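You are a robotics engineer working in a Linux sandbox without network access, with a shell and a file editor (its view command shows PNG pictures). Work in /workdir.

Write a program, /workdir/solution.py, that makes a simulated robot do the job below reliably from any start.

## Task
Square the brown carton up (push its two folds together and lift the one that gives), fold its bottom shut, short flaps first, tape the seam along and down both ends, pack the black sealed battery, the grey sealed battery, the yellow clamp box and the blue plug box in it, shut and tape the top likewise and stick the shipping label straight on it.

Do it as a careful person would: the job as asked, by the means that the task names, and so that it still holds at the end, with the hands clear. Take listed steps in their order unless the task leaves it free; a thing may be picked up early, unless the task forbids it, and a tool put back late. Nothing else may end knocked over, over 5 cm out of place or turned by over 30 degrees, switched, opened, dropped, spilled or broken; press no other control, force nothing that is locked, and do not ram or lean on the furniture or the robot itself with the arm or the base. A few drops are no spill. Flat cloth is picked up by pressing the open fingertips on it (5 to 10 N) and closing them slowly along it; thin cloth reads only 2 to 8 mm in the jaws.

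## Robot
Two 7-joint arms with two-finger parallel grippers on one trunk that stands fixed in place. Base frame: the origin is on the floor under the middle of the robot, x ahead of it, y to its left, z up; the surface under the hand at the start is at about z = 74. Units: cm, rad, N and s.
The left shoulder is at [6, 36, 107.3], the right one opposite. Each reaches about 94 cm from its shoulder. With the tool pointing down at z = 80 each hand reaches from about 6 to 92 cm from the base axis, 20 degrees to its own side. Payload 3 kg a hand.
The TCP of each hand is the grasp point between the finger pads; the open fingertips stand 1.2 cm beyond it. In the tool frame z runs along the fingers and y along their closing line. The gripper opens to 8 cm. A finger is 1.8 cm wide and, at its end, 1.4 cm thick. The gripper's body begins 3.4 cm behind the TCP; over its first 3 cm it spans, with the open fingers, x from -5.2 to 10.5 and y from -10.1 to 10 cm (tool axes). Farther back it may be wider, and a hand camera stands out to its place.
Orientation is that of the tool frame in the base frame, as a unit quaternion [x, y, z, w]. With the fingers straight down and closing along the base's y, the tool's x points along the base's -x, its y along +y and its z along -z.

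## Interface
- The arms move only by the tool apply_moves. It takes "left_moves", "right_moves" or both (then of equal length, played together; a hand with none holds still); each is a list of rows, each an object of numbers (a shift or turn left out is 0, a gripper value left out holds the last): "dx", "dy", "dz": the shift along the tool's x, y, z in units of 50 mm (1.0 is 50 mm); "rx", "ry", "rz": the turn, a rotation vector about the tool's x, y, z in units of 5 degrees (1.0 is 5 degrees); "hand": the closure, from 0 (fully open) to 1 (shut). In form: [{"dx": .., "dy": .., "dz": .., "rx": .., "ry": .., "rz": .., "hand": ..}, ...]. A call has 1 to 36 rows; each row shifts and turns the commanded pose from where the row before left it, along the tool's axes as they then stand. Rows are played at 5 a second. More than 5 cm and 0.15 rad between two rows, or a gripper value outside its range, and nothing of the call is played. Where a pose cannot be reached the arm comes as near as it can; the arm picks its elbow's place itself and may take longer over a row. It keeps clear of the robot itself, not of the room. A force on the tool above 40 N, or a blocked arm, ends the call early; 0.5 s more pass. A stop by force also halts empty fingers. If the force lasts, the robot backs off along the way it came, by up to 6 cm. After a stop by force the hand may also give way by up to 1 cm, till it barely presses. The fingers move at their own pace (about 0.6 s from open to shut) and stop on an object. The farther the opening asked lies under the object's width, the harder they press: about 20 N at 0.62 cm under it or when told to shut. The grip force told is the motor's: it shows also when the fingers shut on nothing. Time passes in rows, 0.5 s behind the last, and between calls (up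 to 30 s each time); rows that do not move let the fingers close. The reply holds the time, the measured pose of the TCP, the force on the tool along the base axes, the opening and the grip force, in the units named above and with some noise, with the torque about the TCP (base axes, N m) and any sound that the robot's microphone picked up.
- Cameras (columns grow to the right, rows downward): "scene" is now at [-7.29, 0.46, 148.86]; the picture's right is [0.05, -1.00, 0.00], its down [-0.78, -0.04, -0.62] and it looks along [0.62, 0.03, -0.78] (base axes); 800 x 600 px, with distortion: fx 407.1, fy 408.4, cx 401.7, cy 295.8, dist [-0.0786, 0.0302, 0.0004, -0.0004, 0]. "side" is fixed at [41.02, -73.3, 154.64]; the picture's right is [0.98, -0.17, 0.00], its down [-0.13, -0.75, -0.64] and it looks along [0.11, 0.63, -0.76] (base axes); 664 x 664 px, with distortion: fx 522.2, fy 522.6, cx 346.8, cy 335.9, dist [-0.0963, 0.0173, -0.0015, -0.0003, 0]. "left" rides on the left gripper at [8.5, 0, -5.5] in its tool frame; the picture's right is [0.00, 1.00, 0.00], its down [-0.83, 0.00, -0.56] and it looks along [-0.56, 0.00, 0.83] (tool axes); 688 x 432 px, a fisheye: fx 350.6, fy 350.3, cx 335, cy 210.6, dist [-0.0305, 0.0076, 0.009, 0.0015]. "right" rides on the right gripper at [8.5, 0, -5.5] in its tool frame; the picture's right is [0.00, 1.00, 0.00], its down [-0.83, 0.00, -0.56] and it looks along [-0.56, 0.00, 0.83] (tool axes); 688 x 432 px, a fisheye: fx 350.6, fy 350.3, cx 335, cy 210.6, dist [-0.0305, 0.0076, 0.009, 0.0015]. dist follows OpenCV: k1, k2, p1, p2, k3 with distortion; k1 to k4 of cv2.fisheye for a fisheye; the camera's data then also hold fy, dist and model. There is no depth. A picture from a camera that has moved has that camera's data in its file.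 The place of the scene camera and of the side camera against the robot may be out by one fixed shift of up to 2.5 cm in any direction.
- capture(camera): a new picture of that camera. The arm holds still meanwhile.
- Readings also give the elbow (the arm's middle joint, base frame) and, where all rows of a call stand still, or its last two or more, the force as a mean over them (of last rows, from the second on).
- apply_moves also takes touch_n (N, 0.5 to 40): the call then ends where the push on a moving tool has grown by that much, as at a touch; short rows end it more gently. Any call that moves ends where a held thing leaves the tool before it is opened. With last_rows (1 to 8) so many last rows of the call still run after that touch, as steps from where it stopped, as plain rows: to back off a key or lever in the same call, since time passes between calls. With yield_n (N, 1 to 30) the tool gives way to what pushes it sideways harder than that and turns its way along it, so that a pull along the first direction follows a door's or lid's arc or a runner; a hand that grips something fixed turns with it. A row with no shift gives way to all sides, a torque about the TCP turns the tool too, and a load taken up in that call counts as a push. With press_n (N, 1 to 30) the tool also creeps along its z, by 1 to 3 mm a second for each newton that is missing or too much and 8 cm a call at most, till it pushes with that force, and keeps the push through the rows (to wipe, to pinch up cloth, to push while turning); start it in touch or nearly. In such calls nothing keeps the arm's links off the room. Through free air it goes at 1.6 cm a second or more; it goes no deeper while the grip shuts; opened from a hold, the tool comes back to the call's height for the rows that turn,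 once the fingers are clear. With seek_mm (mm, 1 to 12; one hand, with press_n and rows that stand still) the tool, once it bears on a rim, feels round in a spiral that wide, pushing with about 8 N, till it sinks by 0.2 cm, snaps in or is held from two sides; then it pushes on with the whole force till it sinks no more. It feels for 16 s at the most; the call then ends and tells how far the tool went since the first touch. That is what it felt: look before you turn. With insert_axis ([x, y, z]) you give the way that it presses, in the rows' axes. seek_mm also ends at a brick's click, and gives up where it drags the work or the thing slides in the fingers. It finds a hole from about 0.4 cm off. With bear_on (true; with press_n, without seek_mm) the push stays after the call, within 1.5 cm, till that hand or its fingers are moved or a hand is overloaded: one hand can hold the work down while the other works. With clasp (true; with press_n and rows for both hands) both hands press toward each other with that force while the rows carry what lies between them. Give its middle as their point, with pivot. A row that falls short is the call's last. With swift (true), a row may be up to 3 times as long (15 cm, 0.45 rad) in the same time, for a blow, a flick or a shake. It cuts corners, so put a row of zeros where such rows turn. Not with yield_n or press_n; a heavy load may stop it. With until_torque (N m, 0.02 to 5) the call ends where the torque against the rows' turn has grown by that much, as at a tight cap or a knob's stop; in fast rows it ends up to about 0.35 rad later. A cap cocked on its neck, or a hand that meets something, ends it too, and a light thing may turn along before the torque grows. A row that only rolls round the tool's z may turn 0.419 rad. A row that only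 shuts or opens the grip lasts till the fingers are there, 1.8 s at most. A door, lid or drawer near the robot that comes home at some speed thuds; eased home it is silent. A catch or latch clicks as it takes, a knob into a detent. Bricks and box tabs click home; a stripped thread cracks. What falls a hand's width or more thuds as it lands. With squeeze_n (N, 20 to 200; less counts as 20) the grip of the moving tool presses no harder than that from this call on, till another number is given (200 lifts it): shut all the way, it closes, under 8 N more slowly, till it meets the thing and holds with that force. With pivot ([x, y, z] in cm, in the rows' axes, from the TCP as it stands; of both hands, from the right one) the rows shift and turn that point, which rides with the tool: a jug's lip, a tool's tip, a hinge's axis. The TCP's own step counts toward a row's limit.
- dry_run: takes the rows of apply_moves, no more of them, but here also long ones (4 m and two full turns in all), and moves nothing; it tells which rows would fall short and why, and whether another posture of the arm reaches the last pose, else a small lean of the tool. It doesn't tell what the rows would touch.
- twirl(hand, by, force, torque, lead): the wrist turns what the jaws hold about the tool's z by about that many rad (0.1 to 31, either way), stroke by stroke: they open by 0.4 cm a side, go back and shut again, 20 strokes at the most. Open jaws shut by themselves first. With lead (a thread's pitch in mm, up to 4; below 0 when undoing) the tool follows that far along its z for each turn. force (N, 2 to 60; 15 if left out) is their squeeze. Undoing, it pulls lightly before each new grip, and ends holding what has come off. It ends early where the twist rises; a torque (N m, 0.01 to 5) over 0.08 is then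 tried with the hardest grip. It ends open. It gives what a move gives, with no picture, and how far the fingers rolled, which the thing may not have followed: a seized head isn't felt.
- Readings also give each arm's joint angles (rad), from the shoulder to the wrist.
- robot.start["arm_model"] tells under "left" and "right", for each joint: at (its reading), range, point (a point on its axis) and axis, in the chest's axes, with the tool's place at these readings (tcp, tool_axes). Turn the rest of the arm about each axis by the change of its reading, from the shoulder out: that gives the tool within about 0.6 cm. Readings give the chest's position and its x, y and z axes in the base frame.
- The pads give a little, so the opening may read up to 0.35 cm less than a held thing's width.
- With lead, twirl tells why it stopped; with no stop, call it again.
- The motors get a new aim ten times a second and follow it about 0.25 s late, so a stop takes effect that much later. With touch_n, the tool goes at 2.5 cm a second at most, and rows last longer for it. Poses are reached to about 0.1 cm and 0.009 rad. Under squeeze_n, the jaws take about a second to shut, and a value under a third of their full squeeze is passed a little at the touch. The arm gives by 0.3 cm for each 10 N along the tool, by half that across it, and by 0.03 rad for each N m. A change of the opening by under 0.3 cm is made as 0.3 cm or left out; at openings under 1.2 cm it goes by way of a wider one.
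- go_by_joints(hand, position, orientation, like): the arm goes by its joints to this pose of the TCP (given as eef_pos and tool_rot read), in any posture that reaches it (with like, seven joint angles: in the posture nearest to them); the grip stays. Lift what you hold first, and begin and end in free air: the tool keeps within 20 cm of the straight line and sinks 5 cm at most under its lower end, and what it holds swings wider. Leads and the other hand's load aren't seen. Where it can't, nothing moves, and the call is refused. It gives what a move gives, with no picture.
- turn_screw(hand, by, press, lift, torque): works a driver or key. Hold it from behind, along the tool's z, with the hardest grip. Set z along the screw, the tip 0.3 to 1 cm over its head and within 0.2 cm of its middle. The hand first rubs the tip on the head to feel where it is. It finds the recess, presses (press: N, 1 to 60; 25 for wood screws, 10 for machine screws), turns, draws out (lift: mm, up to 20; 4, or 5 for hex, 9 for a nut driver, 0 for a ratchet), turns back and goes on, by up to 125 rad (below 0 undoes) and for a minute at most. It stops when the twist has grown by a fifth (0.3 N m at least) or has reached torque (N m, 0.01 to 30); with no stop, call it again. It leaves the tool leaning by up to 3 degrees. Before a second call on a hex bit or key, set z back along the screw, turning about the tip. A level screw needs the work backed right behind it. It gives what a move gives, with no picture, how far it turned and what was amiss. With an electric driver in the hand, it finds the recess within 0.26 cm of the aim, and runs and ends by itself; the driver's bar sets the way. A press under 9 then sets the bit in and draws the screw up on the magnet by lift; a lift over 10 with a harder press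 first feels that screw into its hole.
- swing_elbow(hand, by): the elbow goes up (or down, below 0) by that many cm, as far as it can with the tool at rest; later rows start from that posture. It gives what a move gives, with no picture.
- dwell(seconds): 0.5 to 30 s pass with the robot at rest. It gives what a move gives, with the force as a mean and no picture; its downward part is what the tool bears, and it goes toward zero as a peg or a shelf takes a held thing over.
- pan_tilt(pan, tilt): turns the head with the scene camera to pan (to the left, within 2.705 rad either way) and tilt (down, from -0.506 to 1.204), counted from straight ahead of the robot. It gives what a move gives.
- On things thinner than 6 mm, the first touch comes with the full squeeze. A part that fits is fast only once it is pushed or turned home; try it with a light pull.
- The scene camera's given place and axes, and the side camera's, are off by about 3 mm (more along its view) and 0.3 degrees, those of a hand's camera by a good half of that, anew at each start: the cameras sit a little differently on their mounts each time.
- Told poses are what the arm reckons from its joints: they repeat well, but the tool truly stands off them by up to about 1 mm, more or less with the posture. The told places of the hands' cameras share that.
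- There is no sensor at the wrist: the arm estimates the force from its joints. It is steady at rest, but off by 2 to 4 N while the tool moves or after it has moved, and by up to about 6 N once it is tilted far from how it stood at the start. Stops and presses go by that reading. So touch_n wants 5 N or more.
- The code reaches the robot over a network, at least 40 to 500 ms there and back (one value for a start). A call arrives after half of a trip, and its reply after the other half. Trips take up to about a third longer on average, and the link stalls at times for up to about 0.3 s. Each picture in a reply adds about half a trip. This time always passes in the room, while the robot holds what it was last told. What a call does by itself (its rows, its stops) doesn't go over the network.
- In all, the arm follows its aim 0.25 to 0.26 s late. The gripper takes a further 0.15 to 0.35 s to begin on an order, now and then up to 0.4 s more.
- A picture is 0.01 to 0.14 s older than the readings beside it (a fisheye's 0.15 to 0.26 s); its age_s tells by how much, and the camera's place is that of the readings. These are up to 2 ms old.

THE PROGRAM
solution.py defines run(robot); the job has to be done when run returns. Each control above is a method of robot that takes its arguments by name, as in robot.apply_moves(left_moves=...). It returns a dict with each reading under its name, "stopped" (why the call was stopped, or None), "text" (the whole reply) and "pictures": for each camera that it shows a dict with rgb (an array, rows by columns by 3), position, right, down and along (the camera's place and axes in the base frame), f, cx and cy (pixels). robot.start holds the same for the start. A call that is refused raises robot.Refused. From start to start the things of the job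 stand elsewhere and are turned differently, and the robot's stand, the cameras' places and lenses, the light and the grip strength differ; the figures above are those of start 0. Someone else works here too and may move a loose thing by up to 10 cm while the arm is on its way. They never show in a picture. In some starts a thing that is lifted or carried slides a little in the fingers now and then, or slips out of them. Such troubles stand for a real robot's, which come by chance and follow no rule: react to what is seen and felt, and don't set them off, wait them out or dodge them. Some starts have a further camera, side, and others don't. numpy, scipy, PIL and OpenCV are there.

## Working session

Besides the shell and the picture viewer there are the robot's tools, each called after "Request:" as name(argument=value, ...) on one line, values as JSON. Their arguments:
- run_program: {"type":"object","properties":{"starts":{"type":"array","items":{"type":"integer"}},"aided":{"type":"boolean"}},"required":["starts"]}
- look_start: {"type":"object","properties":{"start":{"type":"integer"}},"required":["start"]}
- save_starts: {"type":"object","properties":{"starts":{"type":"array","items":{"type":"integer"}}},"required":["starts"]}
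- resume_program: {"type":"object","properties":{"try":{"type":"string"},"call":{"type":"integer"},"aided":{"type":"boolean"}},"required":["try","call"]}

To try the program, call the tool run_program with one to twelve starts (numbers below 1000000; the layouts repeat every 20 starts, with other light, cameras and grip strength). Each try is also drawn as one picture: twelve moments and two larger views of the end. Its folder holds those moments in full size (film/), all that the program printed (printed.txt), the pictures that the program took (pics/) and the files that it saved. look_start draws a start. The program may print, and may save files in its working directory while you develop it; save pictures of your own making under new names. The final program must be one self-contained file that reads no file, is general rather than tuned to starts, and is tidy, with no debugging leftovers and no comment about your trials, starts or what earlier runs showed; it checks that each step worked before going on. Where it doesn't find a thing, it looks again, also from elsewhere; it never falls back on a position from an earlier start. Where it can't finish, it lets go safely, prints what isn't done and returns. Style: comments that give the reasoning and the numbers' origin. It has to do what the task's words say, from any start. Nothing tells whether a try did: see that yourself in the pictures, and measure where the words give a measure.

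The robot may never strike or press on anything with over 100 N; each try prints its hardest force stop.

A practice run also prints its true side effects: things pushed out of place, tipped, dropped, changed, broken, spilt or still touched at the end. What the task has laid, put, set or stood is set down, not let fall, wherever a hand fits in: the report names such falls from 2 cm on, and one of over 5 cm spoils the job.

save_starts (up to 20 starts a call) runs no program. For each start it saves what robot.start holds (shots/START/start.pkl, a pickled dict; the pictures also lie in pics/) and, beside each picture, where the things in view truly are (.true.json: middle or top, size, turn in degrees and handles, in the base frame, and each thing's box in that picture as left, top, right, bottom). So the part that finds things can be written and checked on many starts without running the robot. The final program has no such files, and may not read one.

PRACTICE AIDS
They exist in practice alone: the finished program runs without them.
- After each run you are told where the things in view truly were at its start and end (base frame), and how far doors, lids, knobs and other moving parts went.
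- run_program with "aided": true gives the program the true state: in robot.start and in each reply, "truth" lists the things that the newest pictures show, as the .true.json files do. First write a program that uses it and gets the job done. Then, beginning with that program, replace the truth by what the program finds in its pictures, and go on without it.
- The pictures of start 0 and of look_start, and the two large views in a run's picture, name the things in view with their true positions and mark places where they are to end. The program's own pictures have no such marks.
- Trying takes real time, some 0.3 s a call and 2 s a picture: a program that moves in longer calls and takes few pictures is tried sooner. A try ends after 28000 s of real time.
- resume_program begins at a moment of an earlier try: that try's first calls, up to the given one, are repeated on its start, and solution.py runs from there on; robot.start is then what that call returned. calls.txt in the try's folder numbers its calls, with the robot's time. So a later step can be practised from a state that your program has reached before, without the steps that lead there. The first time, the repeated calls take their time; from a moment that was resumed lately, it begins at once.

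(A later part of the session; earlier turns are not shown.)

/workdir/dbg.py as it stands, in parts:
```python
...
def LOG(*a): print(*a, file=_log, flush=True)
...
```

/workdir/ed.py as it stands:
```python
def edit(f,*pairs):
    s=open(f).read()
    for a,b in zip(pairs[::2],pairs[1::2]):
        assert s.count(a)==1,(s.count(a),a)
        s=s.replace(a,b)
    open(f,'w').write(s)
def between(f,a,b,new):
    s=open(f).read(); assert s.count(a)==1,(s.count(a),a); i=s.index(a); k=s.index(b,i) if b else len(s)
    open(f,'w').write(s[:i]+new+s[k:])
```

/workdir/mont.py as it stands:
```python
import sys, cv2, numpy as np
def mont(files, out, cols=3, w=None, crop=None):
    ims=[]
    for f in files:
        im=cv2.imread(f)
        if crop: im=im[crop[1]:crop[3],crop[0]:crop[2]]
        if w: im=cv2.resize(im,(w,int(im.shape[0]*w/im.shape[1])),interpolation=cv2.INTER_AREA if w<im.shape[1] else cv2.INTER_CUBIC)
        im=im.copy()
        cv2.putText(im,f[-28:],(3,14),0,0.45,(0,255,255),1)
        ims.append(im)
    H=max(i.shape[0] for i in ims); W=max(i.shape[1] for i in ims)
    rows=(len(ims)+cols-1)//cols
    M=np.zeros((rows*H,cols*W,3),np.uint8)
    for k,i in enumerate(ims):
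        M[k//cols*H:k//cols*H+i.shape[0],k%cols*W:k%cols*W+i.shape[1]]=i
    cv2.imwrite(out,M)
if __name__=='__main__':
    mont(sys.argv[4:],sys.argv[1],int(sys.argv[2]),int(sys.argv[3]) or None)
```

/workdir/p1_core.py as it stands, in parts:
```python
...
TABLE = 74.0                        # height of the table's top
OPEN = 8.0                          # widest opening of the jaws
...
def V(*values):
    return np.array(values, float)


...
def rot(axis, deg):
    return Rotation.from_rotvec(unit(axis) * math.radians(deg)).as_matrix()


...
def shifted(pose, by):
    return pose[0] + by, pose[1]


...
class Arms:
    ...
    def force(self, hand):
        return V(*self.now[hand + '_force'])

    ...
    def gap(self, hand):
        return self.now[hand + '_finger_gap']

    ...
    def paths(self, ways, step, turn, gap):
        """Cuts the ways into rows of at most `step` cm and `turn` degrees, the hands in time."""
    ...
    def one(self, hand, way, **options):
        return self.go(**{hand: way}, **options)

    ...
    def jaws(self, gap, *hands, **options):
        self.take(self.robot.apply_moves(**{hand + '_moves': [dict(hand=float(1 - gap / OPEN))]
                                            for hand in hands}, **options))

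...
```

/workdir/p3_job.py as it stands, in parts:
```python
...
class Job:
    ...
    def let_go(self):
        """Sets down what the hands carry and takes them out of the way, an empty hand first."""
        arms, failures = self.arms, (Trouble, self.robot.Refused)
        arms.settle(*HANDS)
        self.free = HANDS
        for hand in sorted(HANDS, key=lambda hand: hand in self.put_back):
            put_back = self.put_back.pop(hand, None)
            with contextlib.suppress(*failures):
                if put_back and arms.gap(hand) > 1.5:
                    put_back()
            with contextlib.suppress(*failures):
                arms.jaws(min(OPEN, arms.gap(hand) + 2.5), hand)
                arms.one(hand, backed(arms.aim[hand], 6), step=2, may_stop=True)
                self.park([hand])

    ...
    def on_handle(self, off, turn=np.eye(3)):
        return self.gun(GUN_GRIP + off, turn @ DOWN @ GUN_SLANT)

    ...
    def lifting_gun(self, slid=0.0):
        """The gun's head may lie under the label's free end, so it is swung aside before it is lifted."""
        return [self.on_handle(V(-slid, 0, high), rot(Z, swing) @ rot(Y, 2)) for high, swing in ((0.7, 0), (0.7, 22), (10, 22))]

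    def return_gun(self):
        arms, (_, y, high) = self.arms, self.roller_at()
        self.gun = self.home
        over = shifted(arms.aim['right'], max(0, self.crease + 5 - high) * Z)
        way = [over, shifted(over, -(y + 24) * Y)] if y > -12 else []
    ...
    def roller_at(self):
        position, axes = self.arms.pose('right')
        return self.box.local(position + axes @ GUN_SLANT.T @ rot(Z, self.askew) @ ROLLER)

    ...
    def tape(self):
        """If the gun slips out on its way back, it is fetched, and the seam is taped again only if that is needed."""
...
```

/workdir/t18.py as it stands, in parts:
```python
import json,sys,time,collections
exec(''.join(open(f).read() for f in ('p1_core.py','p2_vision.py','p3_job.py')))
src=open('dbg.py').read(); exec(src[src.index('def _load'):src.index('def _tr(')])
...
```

View /workdir/v/a.png

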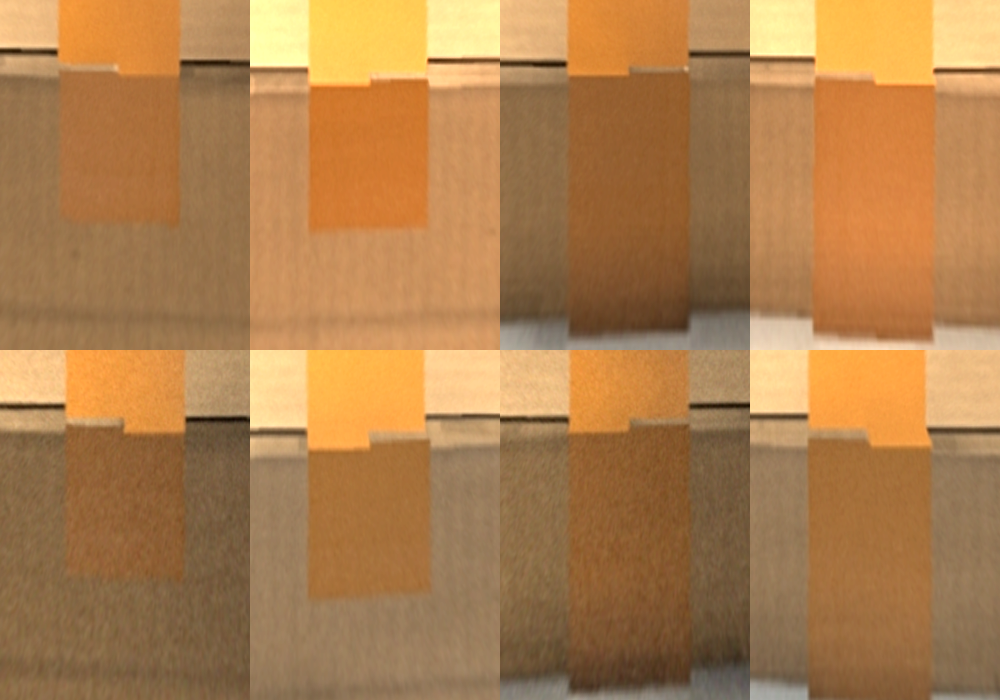

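```bash
cd /workdir && cat > e.py <<'EOF'
from ed import *
edit('p3_job.py', '''        """The gun's head may lie under the label's free end, so it is swung aside before it is lifted."""
        return [self.on_handle(V(-slid, 0, high), rot(Z, swing) @ rot(Y, 2)) for high, swing in ((0.7, 0), (0.7, 22), (10, 22))]
''','''        """The gun's head may lie under the label's free end, so it is swung aside before it is lifted.

        Tipping it early bends the wrist the way it has to go; close to the robot it might else bend the other way.
        """
        return [self.on_handle(V(-slid, 0, high), rot(Z, swing) @ rot(Y, 2) @ rot(X, tip))
                for high, swing, tip in ((0.7, 0, 0), (0.9, 22, 6), (10, 22, 25))]
''',
'''            with contextlib.suppress(*failures):
                arms.jaws(min(OPEN, arms.gap(hand) + 2.5), hand)
''','''            with contextlib.suppress(*failures):
                if put_back and arms.gap(hand) > 1.5 and arms.now[hand + '_finger_force'] > 8:
                    # That failed, so the thing is lowered right where it is.
                    arms.one(hand, shifted(arms.aim[hand], (TABLE + 2 - arms.aim[hand][0][2]) * Z), step=1, touch_n=10)
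                arms.jaws(min(OPEN, arms.gap(hand) + 2.5), hand)
''')
EOF
PYTHONPATH=. python3 e.py
cat > x6.py <<'EOF'
def experiment(j,arms):
    go=arms.go
    def go2(*a,**k):
        f=_sys._getframe(1)
        if f.f_code.co_name=='end_tape' and k.get('turn')==3 and 'level' in f.f_locals:
            for p in arms.paths({'right':[k['right']]},0.35,3,None)['right']:
                n=len(arms.heard); go(right=p[:2],step=5); LOG('JJ',np.round(j.roller_at()-(0,0,f.f_locals['top']),2),np.round(arms.force('right')),arms.heard[n:])
            return False
        return go(*a,**k)
    arms.go=go2
    j.tape()
EOF
./mk x=x6.py 120_start145 8
```

```text
try 120_start145 call 313
```

Request:
resume_program(try="120_start145", call=313, aided=true)

```text
start 145: the program ran to its end; ended at 959 s after 93 calls; force stops 0; side effects: none; picture: runs/122_start145/film.png
truly, at the start (base frame, cm): brown carton middle [49.0, 13.3, 74.2], turned -86.0 degrees; black sealed battery middle [53.5, 33.4, 76.9], turned 175.0 degrees; brown carton inside top [44.5, 13.0, 82.8], turned -86.0 degrees; grey sealed battery middle [73.4, 32.6, 76.9], turned -49.0 degrees; yellow clamp box middle [46.4, 51.3, 76.0], turned 40.0 degrees; blue plug box middle [70.5, 16.9, 76.2], turned -33.0 degrees; shipping label middle [70.5, -25.0, 81.5], turned -90.0 degrees; brown carton back bottom flap middle [40.7, -4.2, 75.2], turned to 0.0 degrees (shut 90.0, open 0.0); brown carton right bottom flap middle [41.4, -7.7, 74.5], turned to -0.0 degrees (shut 90.0, open 0.0); brown carton back wall middle [50.1, -3.6, 75.2], turned to 178.0 degrees (shut 90.0, open 0.0); brown carton right wall middle [50.3, -7.2, 74.5], turned to 2.0 degrees (shut 90.0, open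 0.0); brown carton back top flap middle [59.5, -3.0, 75.2], turned to 0.0 degrees (shut 90.0, open 0.0); brown carton front bottom flap middle [39.6, 12.7, 74.2], turned to 0.0 degrees (shut 90.0, open 0.0); brown carton right top flap middle [59.3, -6.5, 74.5], turned to -0.0 degrees (shut 90.0, open 0.0); brown carton left bottom flap middle [39.8, 16.2, 74.9], turned to 0.0 degrees (shut 90.0, open 0.0); brown carton left wall middle [48.8, 16.8, 74.9], turned to 2.0 degrees (shut 90.0, open 0.0)
truly, at the end (base frame, cm): brown carton middle [52.0, 15.4, 79.2], turned 0.0 degrees; black sealed battery middle [46.9, 4.0, 77.6], turned 91.0 degrees; brown carton inside top [51.9, 6.7, 74.8], turned 0.0 degrees; grey sealed battery middle [53.5, 3.8, 77.2], turned -90.0 degrees; yellow clamp box middle [61.5, 3.1, 76.7], turned -91.0 degrees; blue plug box middle [42.4, 3.8, 77.0], turned -89.0 degrees; shipping label middle [70.5, -25.0, 81.5], turned -90.0 degrees; brown carton right top flap middle [60.0, 6.5, 83.9], turned to 90.0 degrees (shut 90.0, open 0.0); brown carton left top flap middle [44.3, 6.8, 83.9], turned to 90.0 degrees (shut 90.0, open 0.0); brown carton right wall middle [64.3, 6.6, 79.2], turned to 88.6 degrees (shut 90.0, open 0.0); brown carton left wall middle [39.9, 6.8, 79.2], turned to 88.6 degrees (shut 90.0, open 0.0); brown carton front top flap middle [52.0, 11.1, 84.3], turned to 90.2 degrees (shut 90.0, open 0.0); brown carton back top flap middle [52.3, 2.3, 84.3], turned to 89.9 degrees (shut 90.0, open 0.0); brown carton right bottom flap middle [60.0, 6.5, 74.5], turned to 89.7 degrees (shut 90.0, open 0.0); brown carton left bottom flap middle [44.3, 6.8, 74.5], turned to 89.7 degrees (shut 90.0, open 0.0); brown carton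 back wall middle [52.3, -2.0, 79.2], turned to 91.4 degrees (shut 90.0, open 0.0)
truly, parts that move: brown carton back bottom flap turns from 90 (shut) to 0 (open) degrees: 0 at the start, -63.9 to 90.3 on the way, 90 at the end; brown carton right bottom flap turns from 90 (shut) to 0 (open) degrees: -0 at the start, -0 to 114.5 on the way, 89.7 at the end; brown carton back wall turns from 90 (shut) to 0 (open) degrees: 178 at the start, 45.3 to 178 on the way, 91.4 at the end; brown carton right wall turns from 90 (shut) to 0 (open) degrees: 2 at the start, 2 to 134.7 on the way, 88.6 at the end; brown carton back top flap turns from 90 (shut) to 0 (open) degrees: 0 at the start, -71.3 to 90.3 on the way, 89.9 at the end; brown carton front bottom flap turns from 90 (shut) to 0 (open) degrees: 0 at the start, -0.4 to 90.3 on the way, 90 at the end; brown carton right top flap turns from 90 (shut) to 0 (open) degrees: -0 at the start, -0 to 113.9 on the way, 90 at the end; brown carton left bottom flap turns from 90 (shut) to 0 (open) degrees: 0 at the start, 0 to 113.9 on the way, 89.7 at the end
```

```bash
cd /workdir && grep "^JJ\|TROUB" runs/122*/log.txt | cut -c1-150
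```

```text
JJ [-13.48  -0.07  -1.64] [-7.  1. -3.]  
JJ [-13.48  -0.04  -1.99] [-8.  0. -3.]  
JJ [-13.45  -0.03  -2.29] [-8.  2. -4.]  rip
JJ [-13.48  -0.1   -2.64] [-7. -0. -3.]  
JJ [-13.44  -0.1   -2.91] [-5.  1. -2.]  
JJ [-13.45  -0.08  -3.28] [-9.  0. -3.]  
JJ [-13.41  -0.14  -3.61] [-6.  2. -3.]  
JJ [-13.43  -0.15  -3.91] [-5. -2. -2.]  
JJ [-13.43  -0.06  -4.26] [-8.  0. -3.]  rip
JJ [-13.44  -0.06  -4.52] [-8.  0. -2.]  
JJ [-13.44  -0.1   -4.88] [-5.  1. -3.]  
JJ [-13.4   -0.13  -5.18] [-6.  0. -2.]  
JJ [-13.42  -0.1   -5.62] [-8.  1. -4.]  snap, rip
JJ [-13.41  -0.1   -5.89] [-6.  2. -3.]  
JJ [-13.42  -0.16  -6.19] [-5.  0. -4.]  
JJ [-13.4   -0.17  -6.35] [-8.  1. -3.]  
JJ [-13.37  -0.15  -6.28] [-6.  0. -5.]  
JJ [-13.37  -0.14  -6.32] [-7.  0. -1.]  
JJ [-13.36  -0.16  -6.38] [-6. -1. -3.]  
JJ [-13.33  -0.19  -6.37] [-7. -0. -2.]  
JJ [-13.33  -0.1   -6.47] [-7.  2. -4.]  rip
JJ [-13.29  -0.14  -6.41] [-8.  1. -3.]  rip
JJ [-13.26  -0.19  -6.38] [-5.  2. -5.]  
JJ [-13.28  -0.1   -6.4 ] [-5.  0. -4.]  
JJ [-13.25  -0.12  -6.39] [-5. -0. -2.]  rip
JJ [-13.28  -0.12  -6.35] [-4.  0. -3.]  
JJ [-13.26  -0.15  -6.4 ] [-5.  1. -5.]  rip
JJ [-13.26  -0.18  -6.37] [-6.  1. -4.]  
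JJ [-13.25  -0.1   -6.34] [-6.  1. -6.]  
JJ [-13.26  -0.04  -6.27] [-5. -0. -4.]  
JJ [-13.26  -0.03  -6.19] [-6.  0. -4.]  
JJ [-13.27  -0.03  -6.12] [-5.  0. -4.]  
JJ [-13.27  -0.07  -6.06] [-5.  0. -2.]  
JJ [-13.3   -0.09  -5.98] [-4.  1. -3.]  snap
```

```bash
cd /workdir && sed -n '/- packing/,$p' p3_job.py
```

```text
    # -------------------------------------------------------------------------- packing

    def put_in(self, item, end, lean, opening):
        arms, (long, wide, high) = self.arms, item.size

        def inside(x, height, lean=0, y=PACK_Y):
            return self.box(V(x, y, height), rot(Y, -lean) @ frame(-Z, Y))

        # As far toward the end as the hand's body (10.3 to each side, 3.4 up) stays 0.4 cm off the wall.
        x = end * (11.6 - 10.3 * cos(lean) + 3.4 * sin(lean))
        down = FLOOR + (high - GRIP_DEPTH) * cos(lean) + wide / 2 * sin(lean)
        above, low = FLOOR + high + TERMINALS + 2, 4.1
        # The item passes the right wall's edge with 1 cm to spare; only then does the camera need room at the left flap.
        entry, passed = long / 2 - 7.5, self.crease + high - GRIP_DEPTH - 0.6
        if not self.carry(item, inside(0, 27, y=entry)):
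            return
        if not arms.go(left=[inside(0, passed, y=entry), inside(0, passed - 1, y=-3.2), inside(0, 11, y=-3.2),
                             inside(end * 0.8, above + 1.5)], step=2, may_stop=True):
            arms.go(left=[inside(x, down + 2, end * lean), inside(x, down - 0.05, end * lean)], step=0.4, turn=3, touch_n=12)
        if arms.pose('left')[0][2] > TABLE + down + 1.6 and self.still_holds(item):
            raise Trouble('the %s does not go into the carton' % item.name)
        del self.put_back['left']
        if not self.holds(item):
            return
        # Opening slowly lets a leaning item settle onto its base.
        arms.go(left=[(*arms.aim['left'], gap) for gap in np.linspace(wide, min(OPEN, wide + (3 if lean else 1)), 4)])
        arms.go(left=[inside(x, above + 0.6, end * lean), inside(-end * 0.9, above)], step=1, turn=5)
        if opening is not None:
            arms.jaws(0, 'left')
            if lean > 10:
                arms.go(left=inside(-end * 0.9, low), step=0.5, touch_n=12)
            else:       # it stands too near the middle for upright fingers to get behind it
                arms.go(left=[inside(-end * 3.1, above - 0.4, -end * 20), inside(-end * 3.1, low + 1.1, -end * 20),
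                              inside(-end, low + 0.7)], step=0.5, turn=4, touch_n=15)
            blocked = arms.go(left=inside(end * 1.3, low, -4 if lean > 10 else 0), step=0.5, turn=4, touch_n=20)
            if opening and not blocked:
                arms.go(left=[(*arms.aim['left'], gap) for gap in np.linspace(0.8, opening, 10)])
                arms.jaws(4, 'left')
        arms.go(left=[inside(0, above), inside(0, 11, y=-3.3), inside(0, 27, y=-3.3)], step=3)

    def count_in(self):
        """Measures the area in the carton where no card shows from above, at the height of the goods' tops.

        If that has grown by a good part of the next item's smallest side, the item is in.
        """
        self.arms.travel(27, OPEN, left=self.box(V(0, 1, 27), frame(-Z, Y)))
        grid = [(x, y, 4.5) for x in np.arange(-11.5, 11.6, 0.5) for y in np.arange(-8, 8.1, 0.5)]
        before, self.filled = self.filled, (1 - self.view('left').share('brown', self.box.point(grid))) * len(grid) / 4
        for name in [name for name, *_ in PACKING if name in self.items][:1]:
            if self.filled - before > 0.4 * GOODS[name][1] * min(GOODS[name][2:]):
                del self.items[name]

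    def pack_item(self, name, end, lean, opening):
        for _ in range(5):
            local, item = self.pick(name), self.items[name]
            if abs(local[1][2, 0]) > 0.1:                   # taken at a slant, it would not go in upright
                self.set_aside(name, local, self.kept_free())
                continue
            self.put_in(item, end, lean, opening)
            self.count_in()
            if name not in self.items:
                return
            self.find_item(name)
        raise Trouble('the %s could not be packed' % name)

    def pack(self):
        """The right hand holds its flap out of the way, and the carton with it, while the left one packs.

        It needs 52 degrees to keep clear of the left hand. A flap that springs back from there by more
        than about 15 degrees slowly tips the empty carton, so it is first bent well beyond.
        """
        self.spread_flap(72, 52)
        at_rest = self.flaps
        self.see_box((0, -52, 0, 0))
        self.flaps = at_rest
        self.count_in()
        for name, *how in PACKING:
            if name in self.items:
                self.pack_item(name, *how)
        self.release_flap(52)

    # -------------------------------------------------------------------------- labelling

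    @staticmethod
    def on_label_end(place, deg, gap, lean, lift=0.0):
        """The inner finger's pad at the label's near end, while that end is bent up by `deg`.

        The end stands 3.8 cm out over the feeder's lip. The place is that of the label's middle.
        """
        axes = frame(slant(X, lean), -Y)
        across = X * cos(lean) + Z * sin(lean)
        return (*place(V(-1.9 - 3.8 * cos(deg), 0, 3.8 * sin(deg) + lift) + gap / 2 * across + 0.4 * axes[:, 2], axes), gap)

    def take_label(self):
        arms = self.arms
        for _ in range(4):
            arms.travel(24, OPEN, right=look_pose(self.label.point((-9, -3, 30)), self.label.point((0, 0, LABEL_HIGH)), -X - Y))
            view, before = self.view('right'), self.label
            place, fit = see_label([view], [(before.x, before.y, before.yaw)])
            self.label = place if fit > 0.55 else self.find('label', lambda view: search_label(view, on_table(self.edges)), view)
            if fit > 0.55 and place.apart(before) < 3:
                break
        else:
            raise Trouble('the label was not seen clearly')

        def end(deg, gap, lean=27):
            return self.on_label_end(self.label, deg, gap, lean, LABEL_HIGH)

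        # One finger lifts the free end while the other hovers over the label; then they close on it.
        # The hand leans less at first, or its body would brush the tape gun.
        forward, level = self.label.axes[:, 0], end(0, 5.7, 20)
        arms.travel(16, 5.7, right=shifted(level, 4 * Z - 3 * forward))
        arms.go(right=[shifted(level, -3 * forward), shifted(level, 0.1 * forward)], step=1)
        arms.go(right=[shifted(end(*point), 0.1 * forward) for point in ((15, 5.7, 23), (30, 5.7, 27))], step=0.5)
        arms.go(right=[end(*point) for point in ((33, 4.6), (40, 3.2), (50, 2.2), (58, 1.2), (63, 0.3), (63, 0), (63, 0))])
        arms.jaws(0, 'right', squeeze_n=40)
        held = arms.aim['right']
        arms.go(right=[shifted(held, ahead * forward + up * Z) for ahead, up in ((1, 2), (2, 5), (2, 9), (0, 14))], step=1.2)
        bed = cloud(((-1, -3, LABEL_HIGH), (5, 3, LABEL_HIGH)))
        if self.view('right').share('white', self.label.point(bed)) > 0.6:
            raise Trouble('the label is still on its feeder')

    def stick_label(self):
        arms, top = self.arms, self.crease + 1.5 * BOARD
        self.park()
        self.attempt(self.take_label, self.see_box)
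        place = Place(*self.box.point(LABEL_AT)[:2], self.box.yaw)

        def hanging(x, high, lean):
            return place(V(x, 0, top + high), frame(slant(X, lean), -Y))

        # The far end touches first, and the rest is rolled down from it.
        arms.go(right=hanging(1, 13, 40), step=3)
        arms.go(right=[hanging(0, 8, 40), hanging(-2.5, 5.5, 35), hanging(-3.5, 3.3, 27)], step=1)
        arms.go(right=[self.on_label_end(place, *point, top) for point in
                       ((63, 1.5, 24), (63, 3, 19), (60, 4.5, 14), (56, 6, 9), (52, 7.5, 4), (48, 7.5, 0), (42, 7.5, -4))])
        arms.go(right=self.on_label_end(place, 33, 7.5, -4, top), step=0.2)
        # The outer finger presses the label down at its far end, in its middle and at its near end.
        pressing = arms.aim['right']
        for back in (0, 3.8, 7.5):
            spot = shifted(pressing, -back * place.axes[:, 0])
            if back:
                arms.go(right=[shifted(arms.aim['right'], 0.7 * Z), shifted(spot, 0.5 * Z)], step=0.5)
            arms.go(right=shifted(spot, -1.0 * Z), step=0.15, touch_n=10)
        arms.go(right=hanging(0, 14, 0), step=3)
        views = self.watch(self.box.point(top * Z))
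        (_, _, yaw), fit = refine(views, 'white', standing(LABEL + top * Z), (place.x, place.y, place.yaw), (2, 2, 15),
                                  (2, 1.2, 0.8, 0.5, 0.35))
        LOG('# label', yaw - place.yaw, fit)
        if fit < 0.5 or abs(yaw - place.yaw) > 6:
            raise Trouble('the label is not seen to lie flat and straight on the carton')

    # -------------------------------------------------------------------------- the whole

    def steps(self):
        def step(work, look_again):
            return lambda: self.attempt(work, look_again)

        return [('finding the things', self.survey),
                ('squaring the carton up', step(self.square, self.see_table)),
                ('standing it up', self.stand_up),
                ('folding the bottom', self.fold_bottom),
                ('taping the bottom', self.tape),
                ('turning the carton over', self.turn_upright),
                ('packing it', step(self.pack, self.see_box)),
                ('folding the top', self.fold),
                ('taping the top', self.tape),
                ('sticking the label on', self.stick_label)]


def run(robot):
    job = Job(robot)
    steps = job.steps()
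    for done, (_, step) in enumerate(steps):
        try:
            step()
        except (Trouble, robot.Refused) as why:
            job.let_go()
            print('Stopped: %s. Not done: %s.' % (why, ', '.join(name for name, _ in steps[done:])))
            return
    job.park()
```

```bash
cd /workdir && python3 mont.py v/a.png 2 600 $(ls runs/120_start155/pics/*.png | sort -t/ -k4 -n | tail -2) $(ls runs/120_start146/pics/*.png | sort -t/ -k4 -n | tail -2); grep -n "^def refine" -A48 p2_vision.py; grep -n "'white'" p2_vision.py
```

```text
262:def refine(views, kind, shape, start, spread, reaches=(1.2, 0.8, 0.5, 0.35)):
263-    """Least squares on the outline. `spread` tells how far each number may be off its start.
264-
265-    Returns the numbers, and the part of the outline that lies on an edge within 0.3 cm.
266-    """
267-    start, spread = V(*start), V(*spread)
268-    best, support = start.copy(), 0.0
269-    for reach in reaches:
270-        faces, marks = shape(best), []
271-        for view in views:
272-            *where, normal = outline(view, faces)
273-            if len(normal):
274-                pixel = np.linalg.norm(faces.mean((0, 1)) - view.eye) / view.focal[0]
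275-                uv = view.project(on_edges(faces, *where))
276-                found = find_edges(view, kind, uv, normal, int(np.clip(reach / pixel, 3, 30)))
277-                marks.append((view, where, normal, (uv * normal).sum(1) + found, pixel))
278-        if not marks:
279-            return start, 0.0
280-
281-        def misses(numbers):
282-            moved = shape(numbers)
283-            return np.concatenate([((view.project(on_edges(moved, *where)) * normal).sum(1) - edge) * pixel
284-                                   for view, where, normal, edge, pixel in marks])
285-
286-        miss = misses(best)
287-        hit = ~np.isnan(miss)
288-        slope = np.column_stack([(misses(best + 0.01 * change) - miss)[hit] * 100 for change in np.diag(spread)])
289-        step = np.zeros(len(best))
290-        for scale in (reach, reach / 2, reach / 3):
291-            # Neighbouring points share their errors, so each counts as if it were 0.4 cm off.
292-            weight = 1 / (1 + ((miss[hit] + slope @ step) / scale)**2)**2 / 0.4**2
293-            step = np.linalg.solve(slope.T @ (slope * weight[:, None]) + np.eye(len(best)),
294-                                   -slope.T @ (weight * miss[hit]) - (best - start) / spread)
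295-        best = best + step * spread
296-        support = float((np.abs(miss[hit] + slope @ step) < 0.3).sum() / max(len(miss), 12))
297-    return best, support
298-
299-
300-def standing(faces):
301-    """A rigid shape as a function of x, y and yaw."""
302-    return lambda numbers: Place(*numbers[:3]).point(faces)
303-
304-
305-def match(views, kind, faces, starts, steps=(1.6, 1.6, 16)):
306-    """The best place of a rigid shape near these starts, and how well it fits there (0 to 1)."""
307-    shape, inner = standing(faces), faces.mean((0, 1)) + 0.7 * (faces - faces.mean((0, 1)))
308-
309-    def fitted(start):
310-        numbers, support = refine(views, kind, shape, start, (2, 2, 15))
133:            elif kind == 'white':
495:    numbers, support = refine(views, 'white', standing(LABEL + LABEL_HIGH * Z), rough, (2, 2, 15))
```

View /workdir/v/a.png

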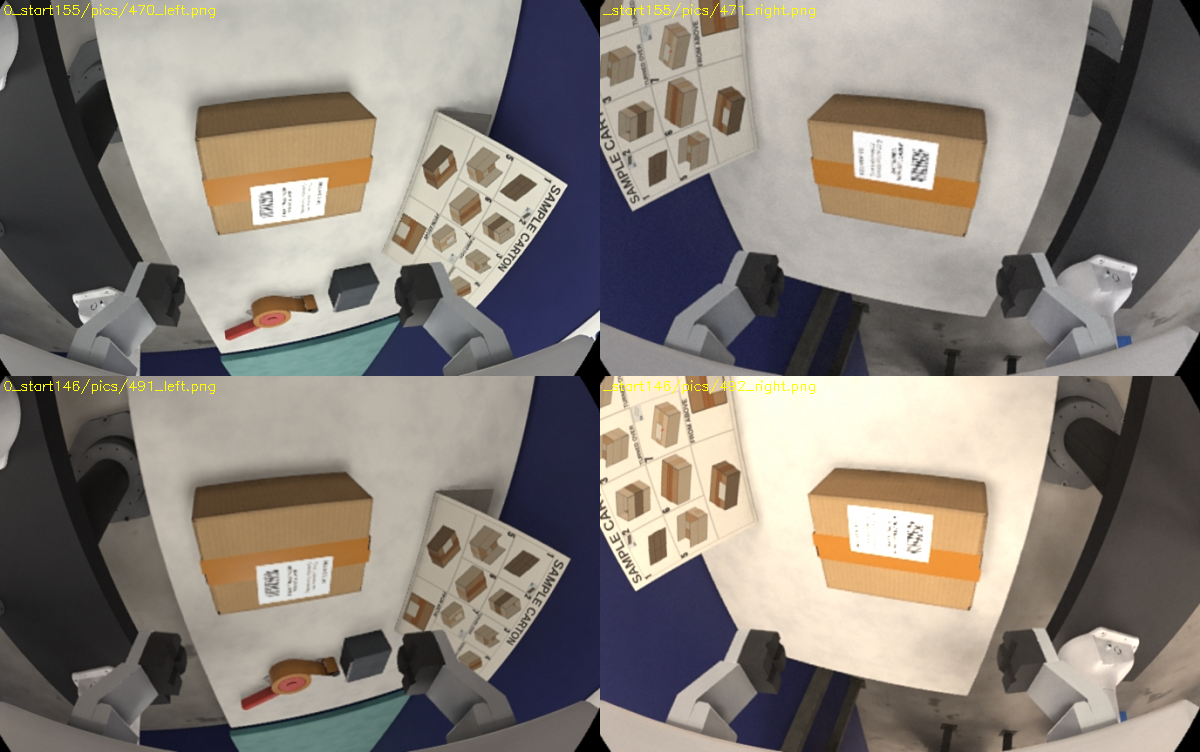

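```bash
cd /workdir && sed -n '30,59p;160,189p;224,470p' p3_job.py
```

```text
def hand_cloud(pose, gap):
    """Fingers, their roots, the body, the camera with its bracket, and the wrist."""
    half = gap / 2
    return pose[0] + cloud(((-0.9, half, -2.1), (0.9, half + 1.4, 1.2)), ((-0.9, -half - 1.4, -2.1), (0.9, -half, 1.2)),
                           ((-1, -half - 2.6, -3.4), (1, half + 2.6, -2.1)), ((-2, -10.3, -8), (2, 10.3, -3.4)),
                           ((-5.2, -1.5, -8.5), (10.7, 1.5, -5)), ((-4.4, -4.4, -18), (4.4, 4.4, -11))) @ pose[1].T


# What the carton and the hands fill while it is squared and stood up (in the flat's frame),
# and while it is folded, taped and turned over (in the standing carton's).
SQUARING_ROOM = cloud(((-25, -14, 0), (29.5, 14, 1)), ((29, -11, 4), (35, 11, 10)), ((35, -3, 5), (38, 3, 10)),
                      ((-31, -10, 2), (-25, 10, 8)))
WORKING_ROOM = cloud(((-15, -13, 0), (15, 13, 7)), ((-11, -24, 3), (11, 24, 7)), ((13, -3, 4), (17, 3, 10)),
                     ((17, -3, 10), (25.5, 3, 21)))
FLAT_CLOUD = cloud(((-12, -13.7, 0.5), (29.1, 13.7, 0.5)))
SHOULDER = V(6, 36, 107.3)          # of the left arm, which handles the goods
EASY_REACH = 71                     # 9 cm under the arm's reach with the fingers down

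# How far the left, the right, the far and the near flap are folded in.
UPRIGHT, SHUT = (0, 0, 0, 0), (90, 90, 90, 90)
SPRING_BACK = 32                    # of a flap that has been held bent for some seconds

GRIP_DEPTH = 0.5                    # a shallow grip keeps the hand's body high in the narrow carton
FLOOR = 2 * BOARD                   # two layers of flaps
# The goods stand side by side across the carton. The hand is nearly as wide as the carton is long,
# so each is set down near the middle and shoved toward an end by the shut fingers, which then
# open as far as there is room. Name, end, the hand's lean, and that opening (None: no shove).
PACKING = (('yellow clamp box', 1, 8, OPEN), ('blue plug box', -1, 18, OPEN),
           ('black sealed battery', -1, 18, 0), ('grey sealed battery', 1, 0, None))
PACK_Y = -2.65                      # the hand's camera and its other side both clear the long walls
        for view in itertools.chain([first] if first else [], self.look_around()):
            found, fit = search(view)
            if fit >= least:
                return found
            if fit > best_fit:
                best, best_fit = found, fit
        if best_fit < 0.7 * least:
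            raise Trouble('the %s was not found' % name)
        return best

    def tools(self, gun=True):
        """The label's feeder and the tape gun, as solids."""
        return [solid(self.label, (-5.7, -5.9, 0), (8.3, 5.9, LABEL_HIGH))] + [solid(self.gun, *part) for part in GUN_PARTS if gun]

    def fixtures(self, gun=True):
        """The things that have to stay where they are."""
        return self.tools(gun) + [solid(self.leaflet, (0, -21, 0), (12, 21, 31), lean=30.6)]

    def goods(self, but=None):
        return [solid(item.place, -V(*item.size) * (0.5, 0.5, 0), V(*item.size) * (0.5, 0.5, 1) + TERMINALS * Z)
                for name, item in self.items.items() if name != but]

    def find_item(self, name, first=None):
        def search(view):
            within = on_table(self.edges, 1) & (np.linalg.norm(PLAN - SHOULDER[:2], axis=2) < 97)
            if 'right' not in self.free:                    # that arm is in the picture, and it is grey and black too
                within &= PLAN[..., 1] > self.box.y - 12
            if self.box:
                within &= ~hidden_by(view, self.box.point(block((-LONG, -SHORT, 0), (LONG, SHORT, self.crease))), 1)
            for thing in self.tools():
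        """Updates the place of the standing carton and how far its flaps are folded in, from a guess at those."""
        def shape(numbers):
            return carton(numbers, self.crease)

        views = self.watch(self.box.point(self.crease * Z))
        start = (self.box.x, self.box.y, self.box.yaw, 0, *(flaps or self.flaps))
        rough = climb(lambda p: overlap(views, 'brown', shape(p)), start, (2, 2, 6, 0, 0, 0, 0, 0), 2)[0]
        numbers, fit = refine(views, 'brown', shape, rough, (2, 2, 8, 3, 12, 12, 12, 12), (2, 1.2, 0.8, 0.5, 0.35))
        if fit < 0.45:
            raise Trouble('the carton does not stand as it should')
        self.box, self.flaps = Place(*numbers[:3]), tuple(numbers[4:])

    def survey(self):
        self.arms.take(self.robot.pan_tilt(pan=0.0, tilt=0.9))
        self.park()
        scene = self.view('scene')
        self.edges = self.find('table', lambda view: (table_edges(view), float(table_edges(view) is not None)), scene)
        self.find_flat(scene)
        rough = self.flat
        self.see_flat()
        # The hands' cameras stand where they are told to, so the carton shows the scene camera's shift.
        faces = self.flat.point(FLAT)
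        shift, fit = refine([scene], 'brown', lambda p: faces - p, self.flat.origin - rough.origin, (3, 3, 3),
                            (3, 2, 1, 0.6, 0.4))
        if fit > 0.4 and np.linalg.norm(shift) < 4:
            self.shift, scene.eye = shift, scene.eye + shift
            self.edges = table_edges(scene) or self.edges
        self.find_gun(scene)
        self.label = self.find('label', lambda view: search_label(view, on_table(self.edges, 1)), scene)
        leaflet, fit = search_leaflet(scene, self.edges)
        # If the card isn't made out, the hands keep off the strip at the table's back where it could stand.
        self.leaflet = leaflet if fit > 0.3 else Place(self.edges[1] - 30, 0, 0)
        for name in GOODS:
            self.find_item(name, scene)

    def see_table(self):
        """After trouble with the lying carton, the goods may have been pushed too."""
        self.see_lying()
        self.park()
        scene = self.view('scene')
        for name in GOODS:
            self.find_item(name, scene)

    # -------------------------------------------------------------------------- handling the goods

    def choose_grip(self, name):
        """The grip from above with the least slant that is in reach and clear of everything else."""
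        item, ways = self.items[name], []
        middle = item.place.point((item.size[2] - GRIP_DEPTH) * Z)
        outward = np.sign(item.place.local(middle + middle - SHOULDER)[:2] + 1e-9)
        others = self.fixtures() + self.goods(but=name)
        for pitch, lean, end in itertools.product((0, 16, 30, -16), (0, 12), (1, -1)):
            axes = item.place.axes @ rot(Y, -pitch * outward[0]) @ rot(X, lean * outward[1]) @ frame(-Z, end * X)
            roll = swing_and_roll('left', axes)[1]
            room = clearance(hand_cloud((middle, axes), item.size[1] + 2.4), others)
            if -60 < roll < 165 and room > -0.3:
                ways.append((abs(pitch) + 2 * lean + abs(roll - 45) / 20 + 40 * max(0, 1 - room), (middle, axes)))
        for _, grip in sorted(ways, key=lambda way: way[0]):
            if self.arms.reaches('left', way_over('left', self.arms.aim['left'], backed(grip, 11), 16) + [grip]):
                return grip
        raise Trouble('the %s cannot be reached' % name)

    def still_there(self, name):
        """Looks with the left hand's camera; if the item has gone, finds it anew."""
        view, before = self.view('left'), self.items[name].place
        item, fit = see_item([view], name, [(before.x, before.y, before.yaw)])
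        if fit < 0.55:
            self.find_item(name, view)
            return False
        item.place = Place(item.place.x, item.place.y, before.yaw + wrap(item.place.yaw - before.yaw, 180))
        self.items[name] = item
        return item.place.apart(before) < 2.5 and abs(item.place.yaw - before.yaw) < 15

    def holds(self, item):
        return abs(self.arms.gap('left') - item.size[1]) < 0.7

    def still_holds(self, item):
        """After a stop: fingers that have lost the item need a moment to close."""
        self.arms.wait(1)
        return self.holds(item)

    def pick(self, name):
        """Takes an item with the left hand and lifts it; returns the grip in the item's own frame."""
        arms = self.arms
        for _ in range(8):
            grip, before = self.choose_grip(name), self.items[name].place
            arms.travel(self.carrying_height(), OPEN, left=backed(grip, 11))
            if not self.still_there(name):
                continue
            item = self.items[name]
            local = V(0, 0, item.size[2] - GRIP_DEPTH), before.axes.T @ grip[1]
            grip, opening = item.place(*local), min(OPEN, item.size[1] + 2.4)
            arms.go(left=backed(grip, 4.5), gap=opening)
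            if not arms.go(left=grip, step=0.5, touch_n=12):
                arms.jaws(0, 'left', squeeze_n=60 if 'battery' in name else 20)         # the boxes are thin card
                self.put_back['left'] = lambda: self.set_down(item, local, item.place)
                if self.holds(item) and not arms.go(left=shifted(grip, 8 * Z), step=2, may_stop=True) and self.holds(item):
                    return local
                del self.put_back['left']
            arms.jaws(opening, 'left')
            arms.go(left=backed(grip, 11))
        raise Trouble('the %s could not be picked up' % name)

    def carrying_height(self):
        """Of the TCP, so that an item passes over the other goods or over the carton's open flaps."""
        return 14 if self.box is None else 27

    def carry(self, item, goal):
        """Returns whether the item is still in the fingers there."""
        arms = self.arms
        stopped = arms.go(left=way_over('left', arms.aim['left'], goal, self.carrying_height()), step=3.5, may_stop=True)
        if stopped and self.still_holds(item):
            raise Trouble('the %s could not be carried to its place' % item.name)
        if stopped or not self.holds(item):
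            self.put_back.pop('left', None)
            return False
        return True

    def set_down(self, item, local, place):
        """Returns whether the item arrived. It may have slid in the fingers, so the table is felt for."""
        grip = place(*local)
        if not self.carry(item, shifted(grip, 6.5 * Z)):
            return False
        self.arms.go(left=grip, step=0.4, touch_n=10)
        if self.arms.pose('left')[0][2] > grip[0][2] + 3 and self.still_holds(item):
            raise Trouble('something is in the way of the %s' % item.name)
        self.arms.jaws(min(OPEN, item.size[1] + 2.4), 'left')
        self.put_back.pop('left', None)
        self.arms.go(left=shifted(grip, 8 * Z))
        item.place = place
        return True

    def kept_free(self, route=()):
        """The cells of the plan that the carton and the hands need."""
        busy = footprint(self.station.point(WORKING_ROOM), 1.5)
        if self.box is None:
            busy |= footprint(self.start.point(SQUARING_ROOM), 1.5)
            busy |= footprint(self.start.point(cloud(((-14, -16, 0), (14, 16, 0)))), 1)
        for place in route:
            busy |= footprint(place.point(FLAT), 2)
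        return busy

    def free_spots(self, name, busy):
        """Places left of the station, clear of all else, where the open fingers fit round the item."""
        long, wide = self.items[name].size[:2]
        bodies = ~on_table(self.edges, 2)
        for thing in self.fixtures() + self.goods(but=name):
            bodies |= footprint(corners([thing]))
        busy = busy | bodies
        for other in self.items.values():
            if other.name != name:
                busy |= footprint(other.place.point([(0, side * (other.size[1] / 2 + 3.5), 0) for side in (1, -1)]), 1)
        near = (np.linalg.norm(PLAN - SHOULDER[:2], axis=2) < EASY_REACH) & (PLAN[..., 1] > self.station.y + 17)
        near &= PLAN[..., 0] > 32   # nearer than that the elbow is folded to its stop
        spots = []
        for yaw in (0, 90):
            free = near.copy()
            for mask, size in ((busy, (long + 1.5, wide + 1.5)), (bodies, (4, wide + 8))):
                cells = np.ceil(2 * V(*size)).astype(int)[::1 if yaw == 0 else -1]
                free &= cv2.dilate(mask.astype(np.uint8), np.ones(cells, np.uint8)) == 0
            spots += [Place(x, y, yaw) for x, y in PLAN[::2, ::2][free[::2, ::2]]]
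        # Filling up from the corner next to the station leaves the most room for the next one.
        return sorted(spots, key=lambda spot: math.hypot(spot.x - self.station.x - 10, spot.y - self.station.y - 25))

    def set_aside(self, name, local, busy):
        item, others = self.items[name], self.fixtures() + self.goods(but=name)
        tried = []
        for spot in self.free_spots(name, busy):
            for place in (spot, Place(spot.x, spot.y, spot.yaw + 180)):
                grip = place(*local)
                if (not -60 < swing_and_roll('left', grip[1])[1] < 135
                        or any(place.apart(other) < 4 and place.yaw == other.yaw for other in tried)):
                    continue
                tried.append(place)
                way = way_over('left', self.arms.aim['left'], grip, self.carrying_height())
                if clearance(hand_cloud(grip, item.size[1] + 2.4), others) > 0.8 and self.arms.reaches('left', way):
                    if not self.set_down(item, local, place):
                        self.find_item(name)
                    return
        raise Trouble('there is no room for the %s' % name)

    # -------------------------------------------------------------------------- making room

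    def choose_station(self):
        """Both arms work best 52 cm ahead and a little to the left; the fixtures may ask for more."""
        fixtures = self.fixtures()

        def first_clear(places, room):
            rooms = [min(1.0, clearance(place.point(room), fixtures)) for place in places]
            return places[int(np.argmax(rooms))]

        xs = [x for x in (52, 51, 50, 49, 48) if x > self.edges[0] + 14] or [self.edges[0] + 14]
        self.station = first_clear([Place(x, y, 0) for y in range(7, 15) for x in xs], WORKING_ROOM)
        # Squaring takes 32 cm to the left, and beyond that the goods need 17 cm of table.
        first = int(np.clip(self.edges[3] - 49, 5, 13))
        self.start = first_clear([Place(self.station.x, y, -90) for y in range(first, 26)], SQUARING_ROOM)

    def drag_route(self):
        """The flat's way to its start, bowed as little as it takes to pass the fixtures and stay on the table."""
        fixtures, (front, back, _, _) = self.fixtures(), self.edges
        turn = wrap(self.start.yaw - self.flat.yaw)

        def route(bow):
            return [Place(*(self.flat.origin * (1 - t) + self.start.origin * t + bow * sin(180 * t))[:2],
                          self.flat.yaw + turn * t) for t in np.linspace(0, 1, 13)]

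        def cost(bow):
            places = route(bow)[1:]
            tight = sum(max(0, 1.5 - clearance(place.point(FLAT_CLOUD), fixtures)) for place in places)
            over = sum(max(0, front + 6 - x, x - 76) for place in places for x in place.point([-9 * X, 15 * X])[:, 0])
            return np.linalg.norm(bow) + 20 * (tight + over)

        return route(min((V(x, y, 0) for x in range(-9, 10, 3) for y in range(-3, 19, 3)), key=cost))

    def clear_way(self, route):
        """Moves the goods out of the carton's way, and to where the left hand can later take them."""
        busy = self.kept_free(route)

        def in_the_way(item):
            return ((footprint(item.faces()) & busy).any() or item.place.y < self.station.y + 17
                    or np.linalg.norm((item.place.origin - SHOULDER)[:2]) > EASY_REACH + 4)

        for moved in range(10):
            names = [name for name, item in self.items.items() if in_the_way(item)]
            if not names:
                return moved
            # Those on the left go first, since they may stand where the others are to go.
            name = max(names, key=lambda name: self.items[name].place.y)
            self.set_aside(name, self.pick(name), busy)
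        raise Trouble('the goods could not be moved out of the way')

    def drag(self, route):
        """Both hands press on the flat with about 8 N and slide it, 55 degrees at most with one hold."""
        route = [place for place in route if abs(place.yaw - self.flat.yaw) <= 55]
        yaw = wrap(route[len(route) // 2].yaw)
        ahead = 1 if abs(wrap(yaw + 90)) < 120 else -1      # the left hand takes the point that lies further left
        axes, spots = {}, {}
        for hand, side in SIDE.items():
            # The cameras point away from each other, as far as the wrists allow. Hands that stand
            # one behind the other also keep to their own sides.
            away = frame(-Z, -ahead * side * X)
            rolls = [swing_and_roll(hand, place.axes @ away)[1] for place in route]
            axes[hand] = rot(Z, side * max(0, max(rolls) - 130)) @ away
            spots[hand] = V(3 - 12 * ahead * side, 6.5 * side * cos(self.flat.yaw), 0)
        self.arms.travel(22, OPEN, **{hand: self.flat(spots[hand] + 3.2 * Z, axes[hand]) for hand in HANDS})
        for hand in HANDS:
            self.arms.one(hand, self.flat(spots[hand] + 1.0 * Z, axes[hand]), step=0.3, touch_n=7)
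```

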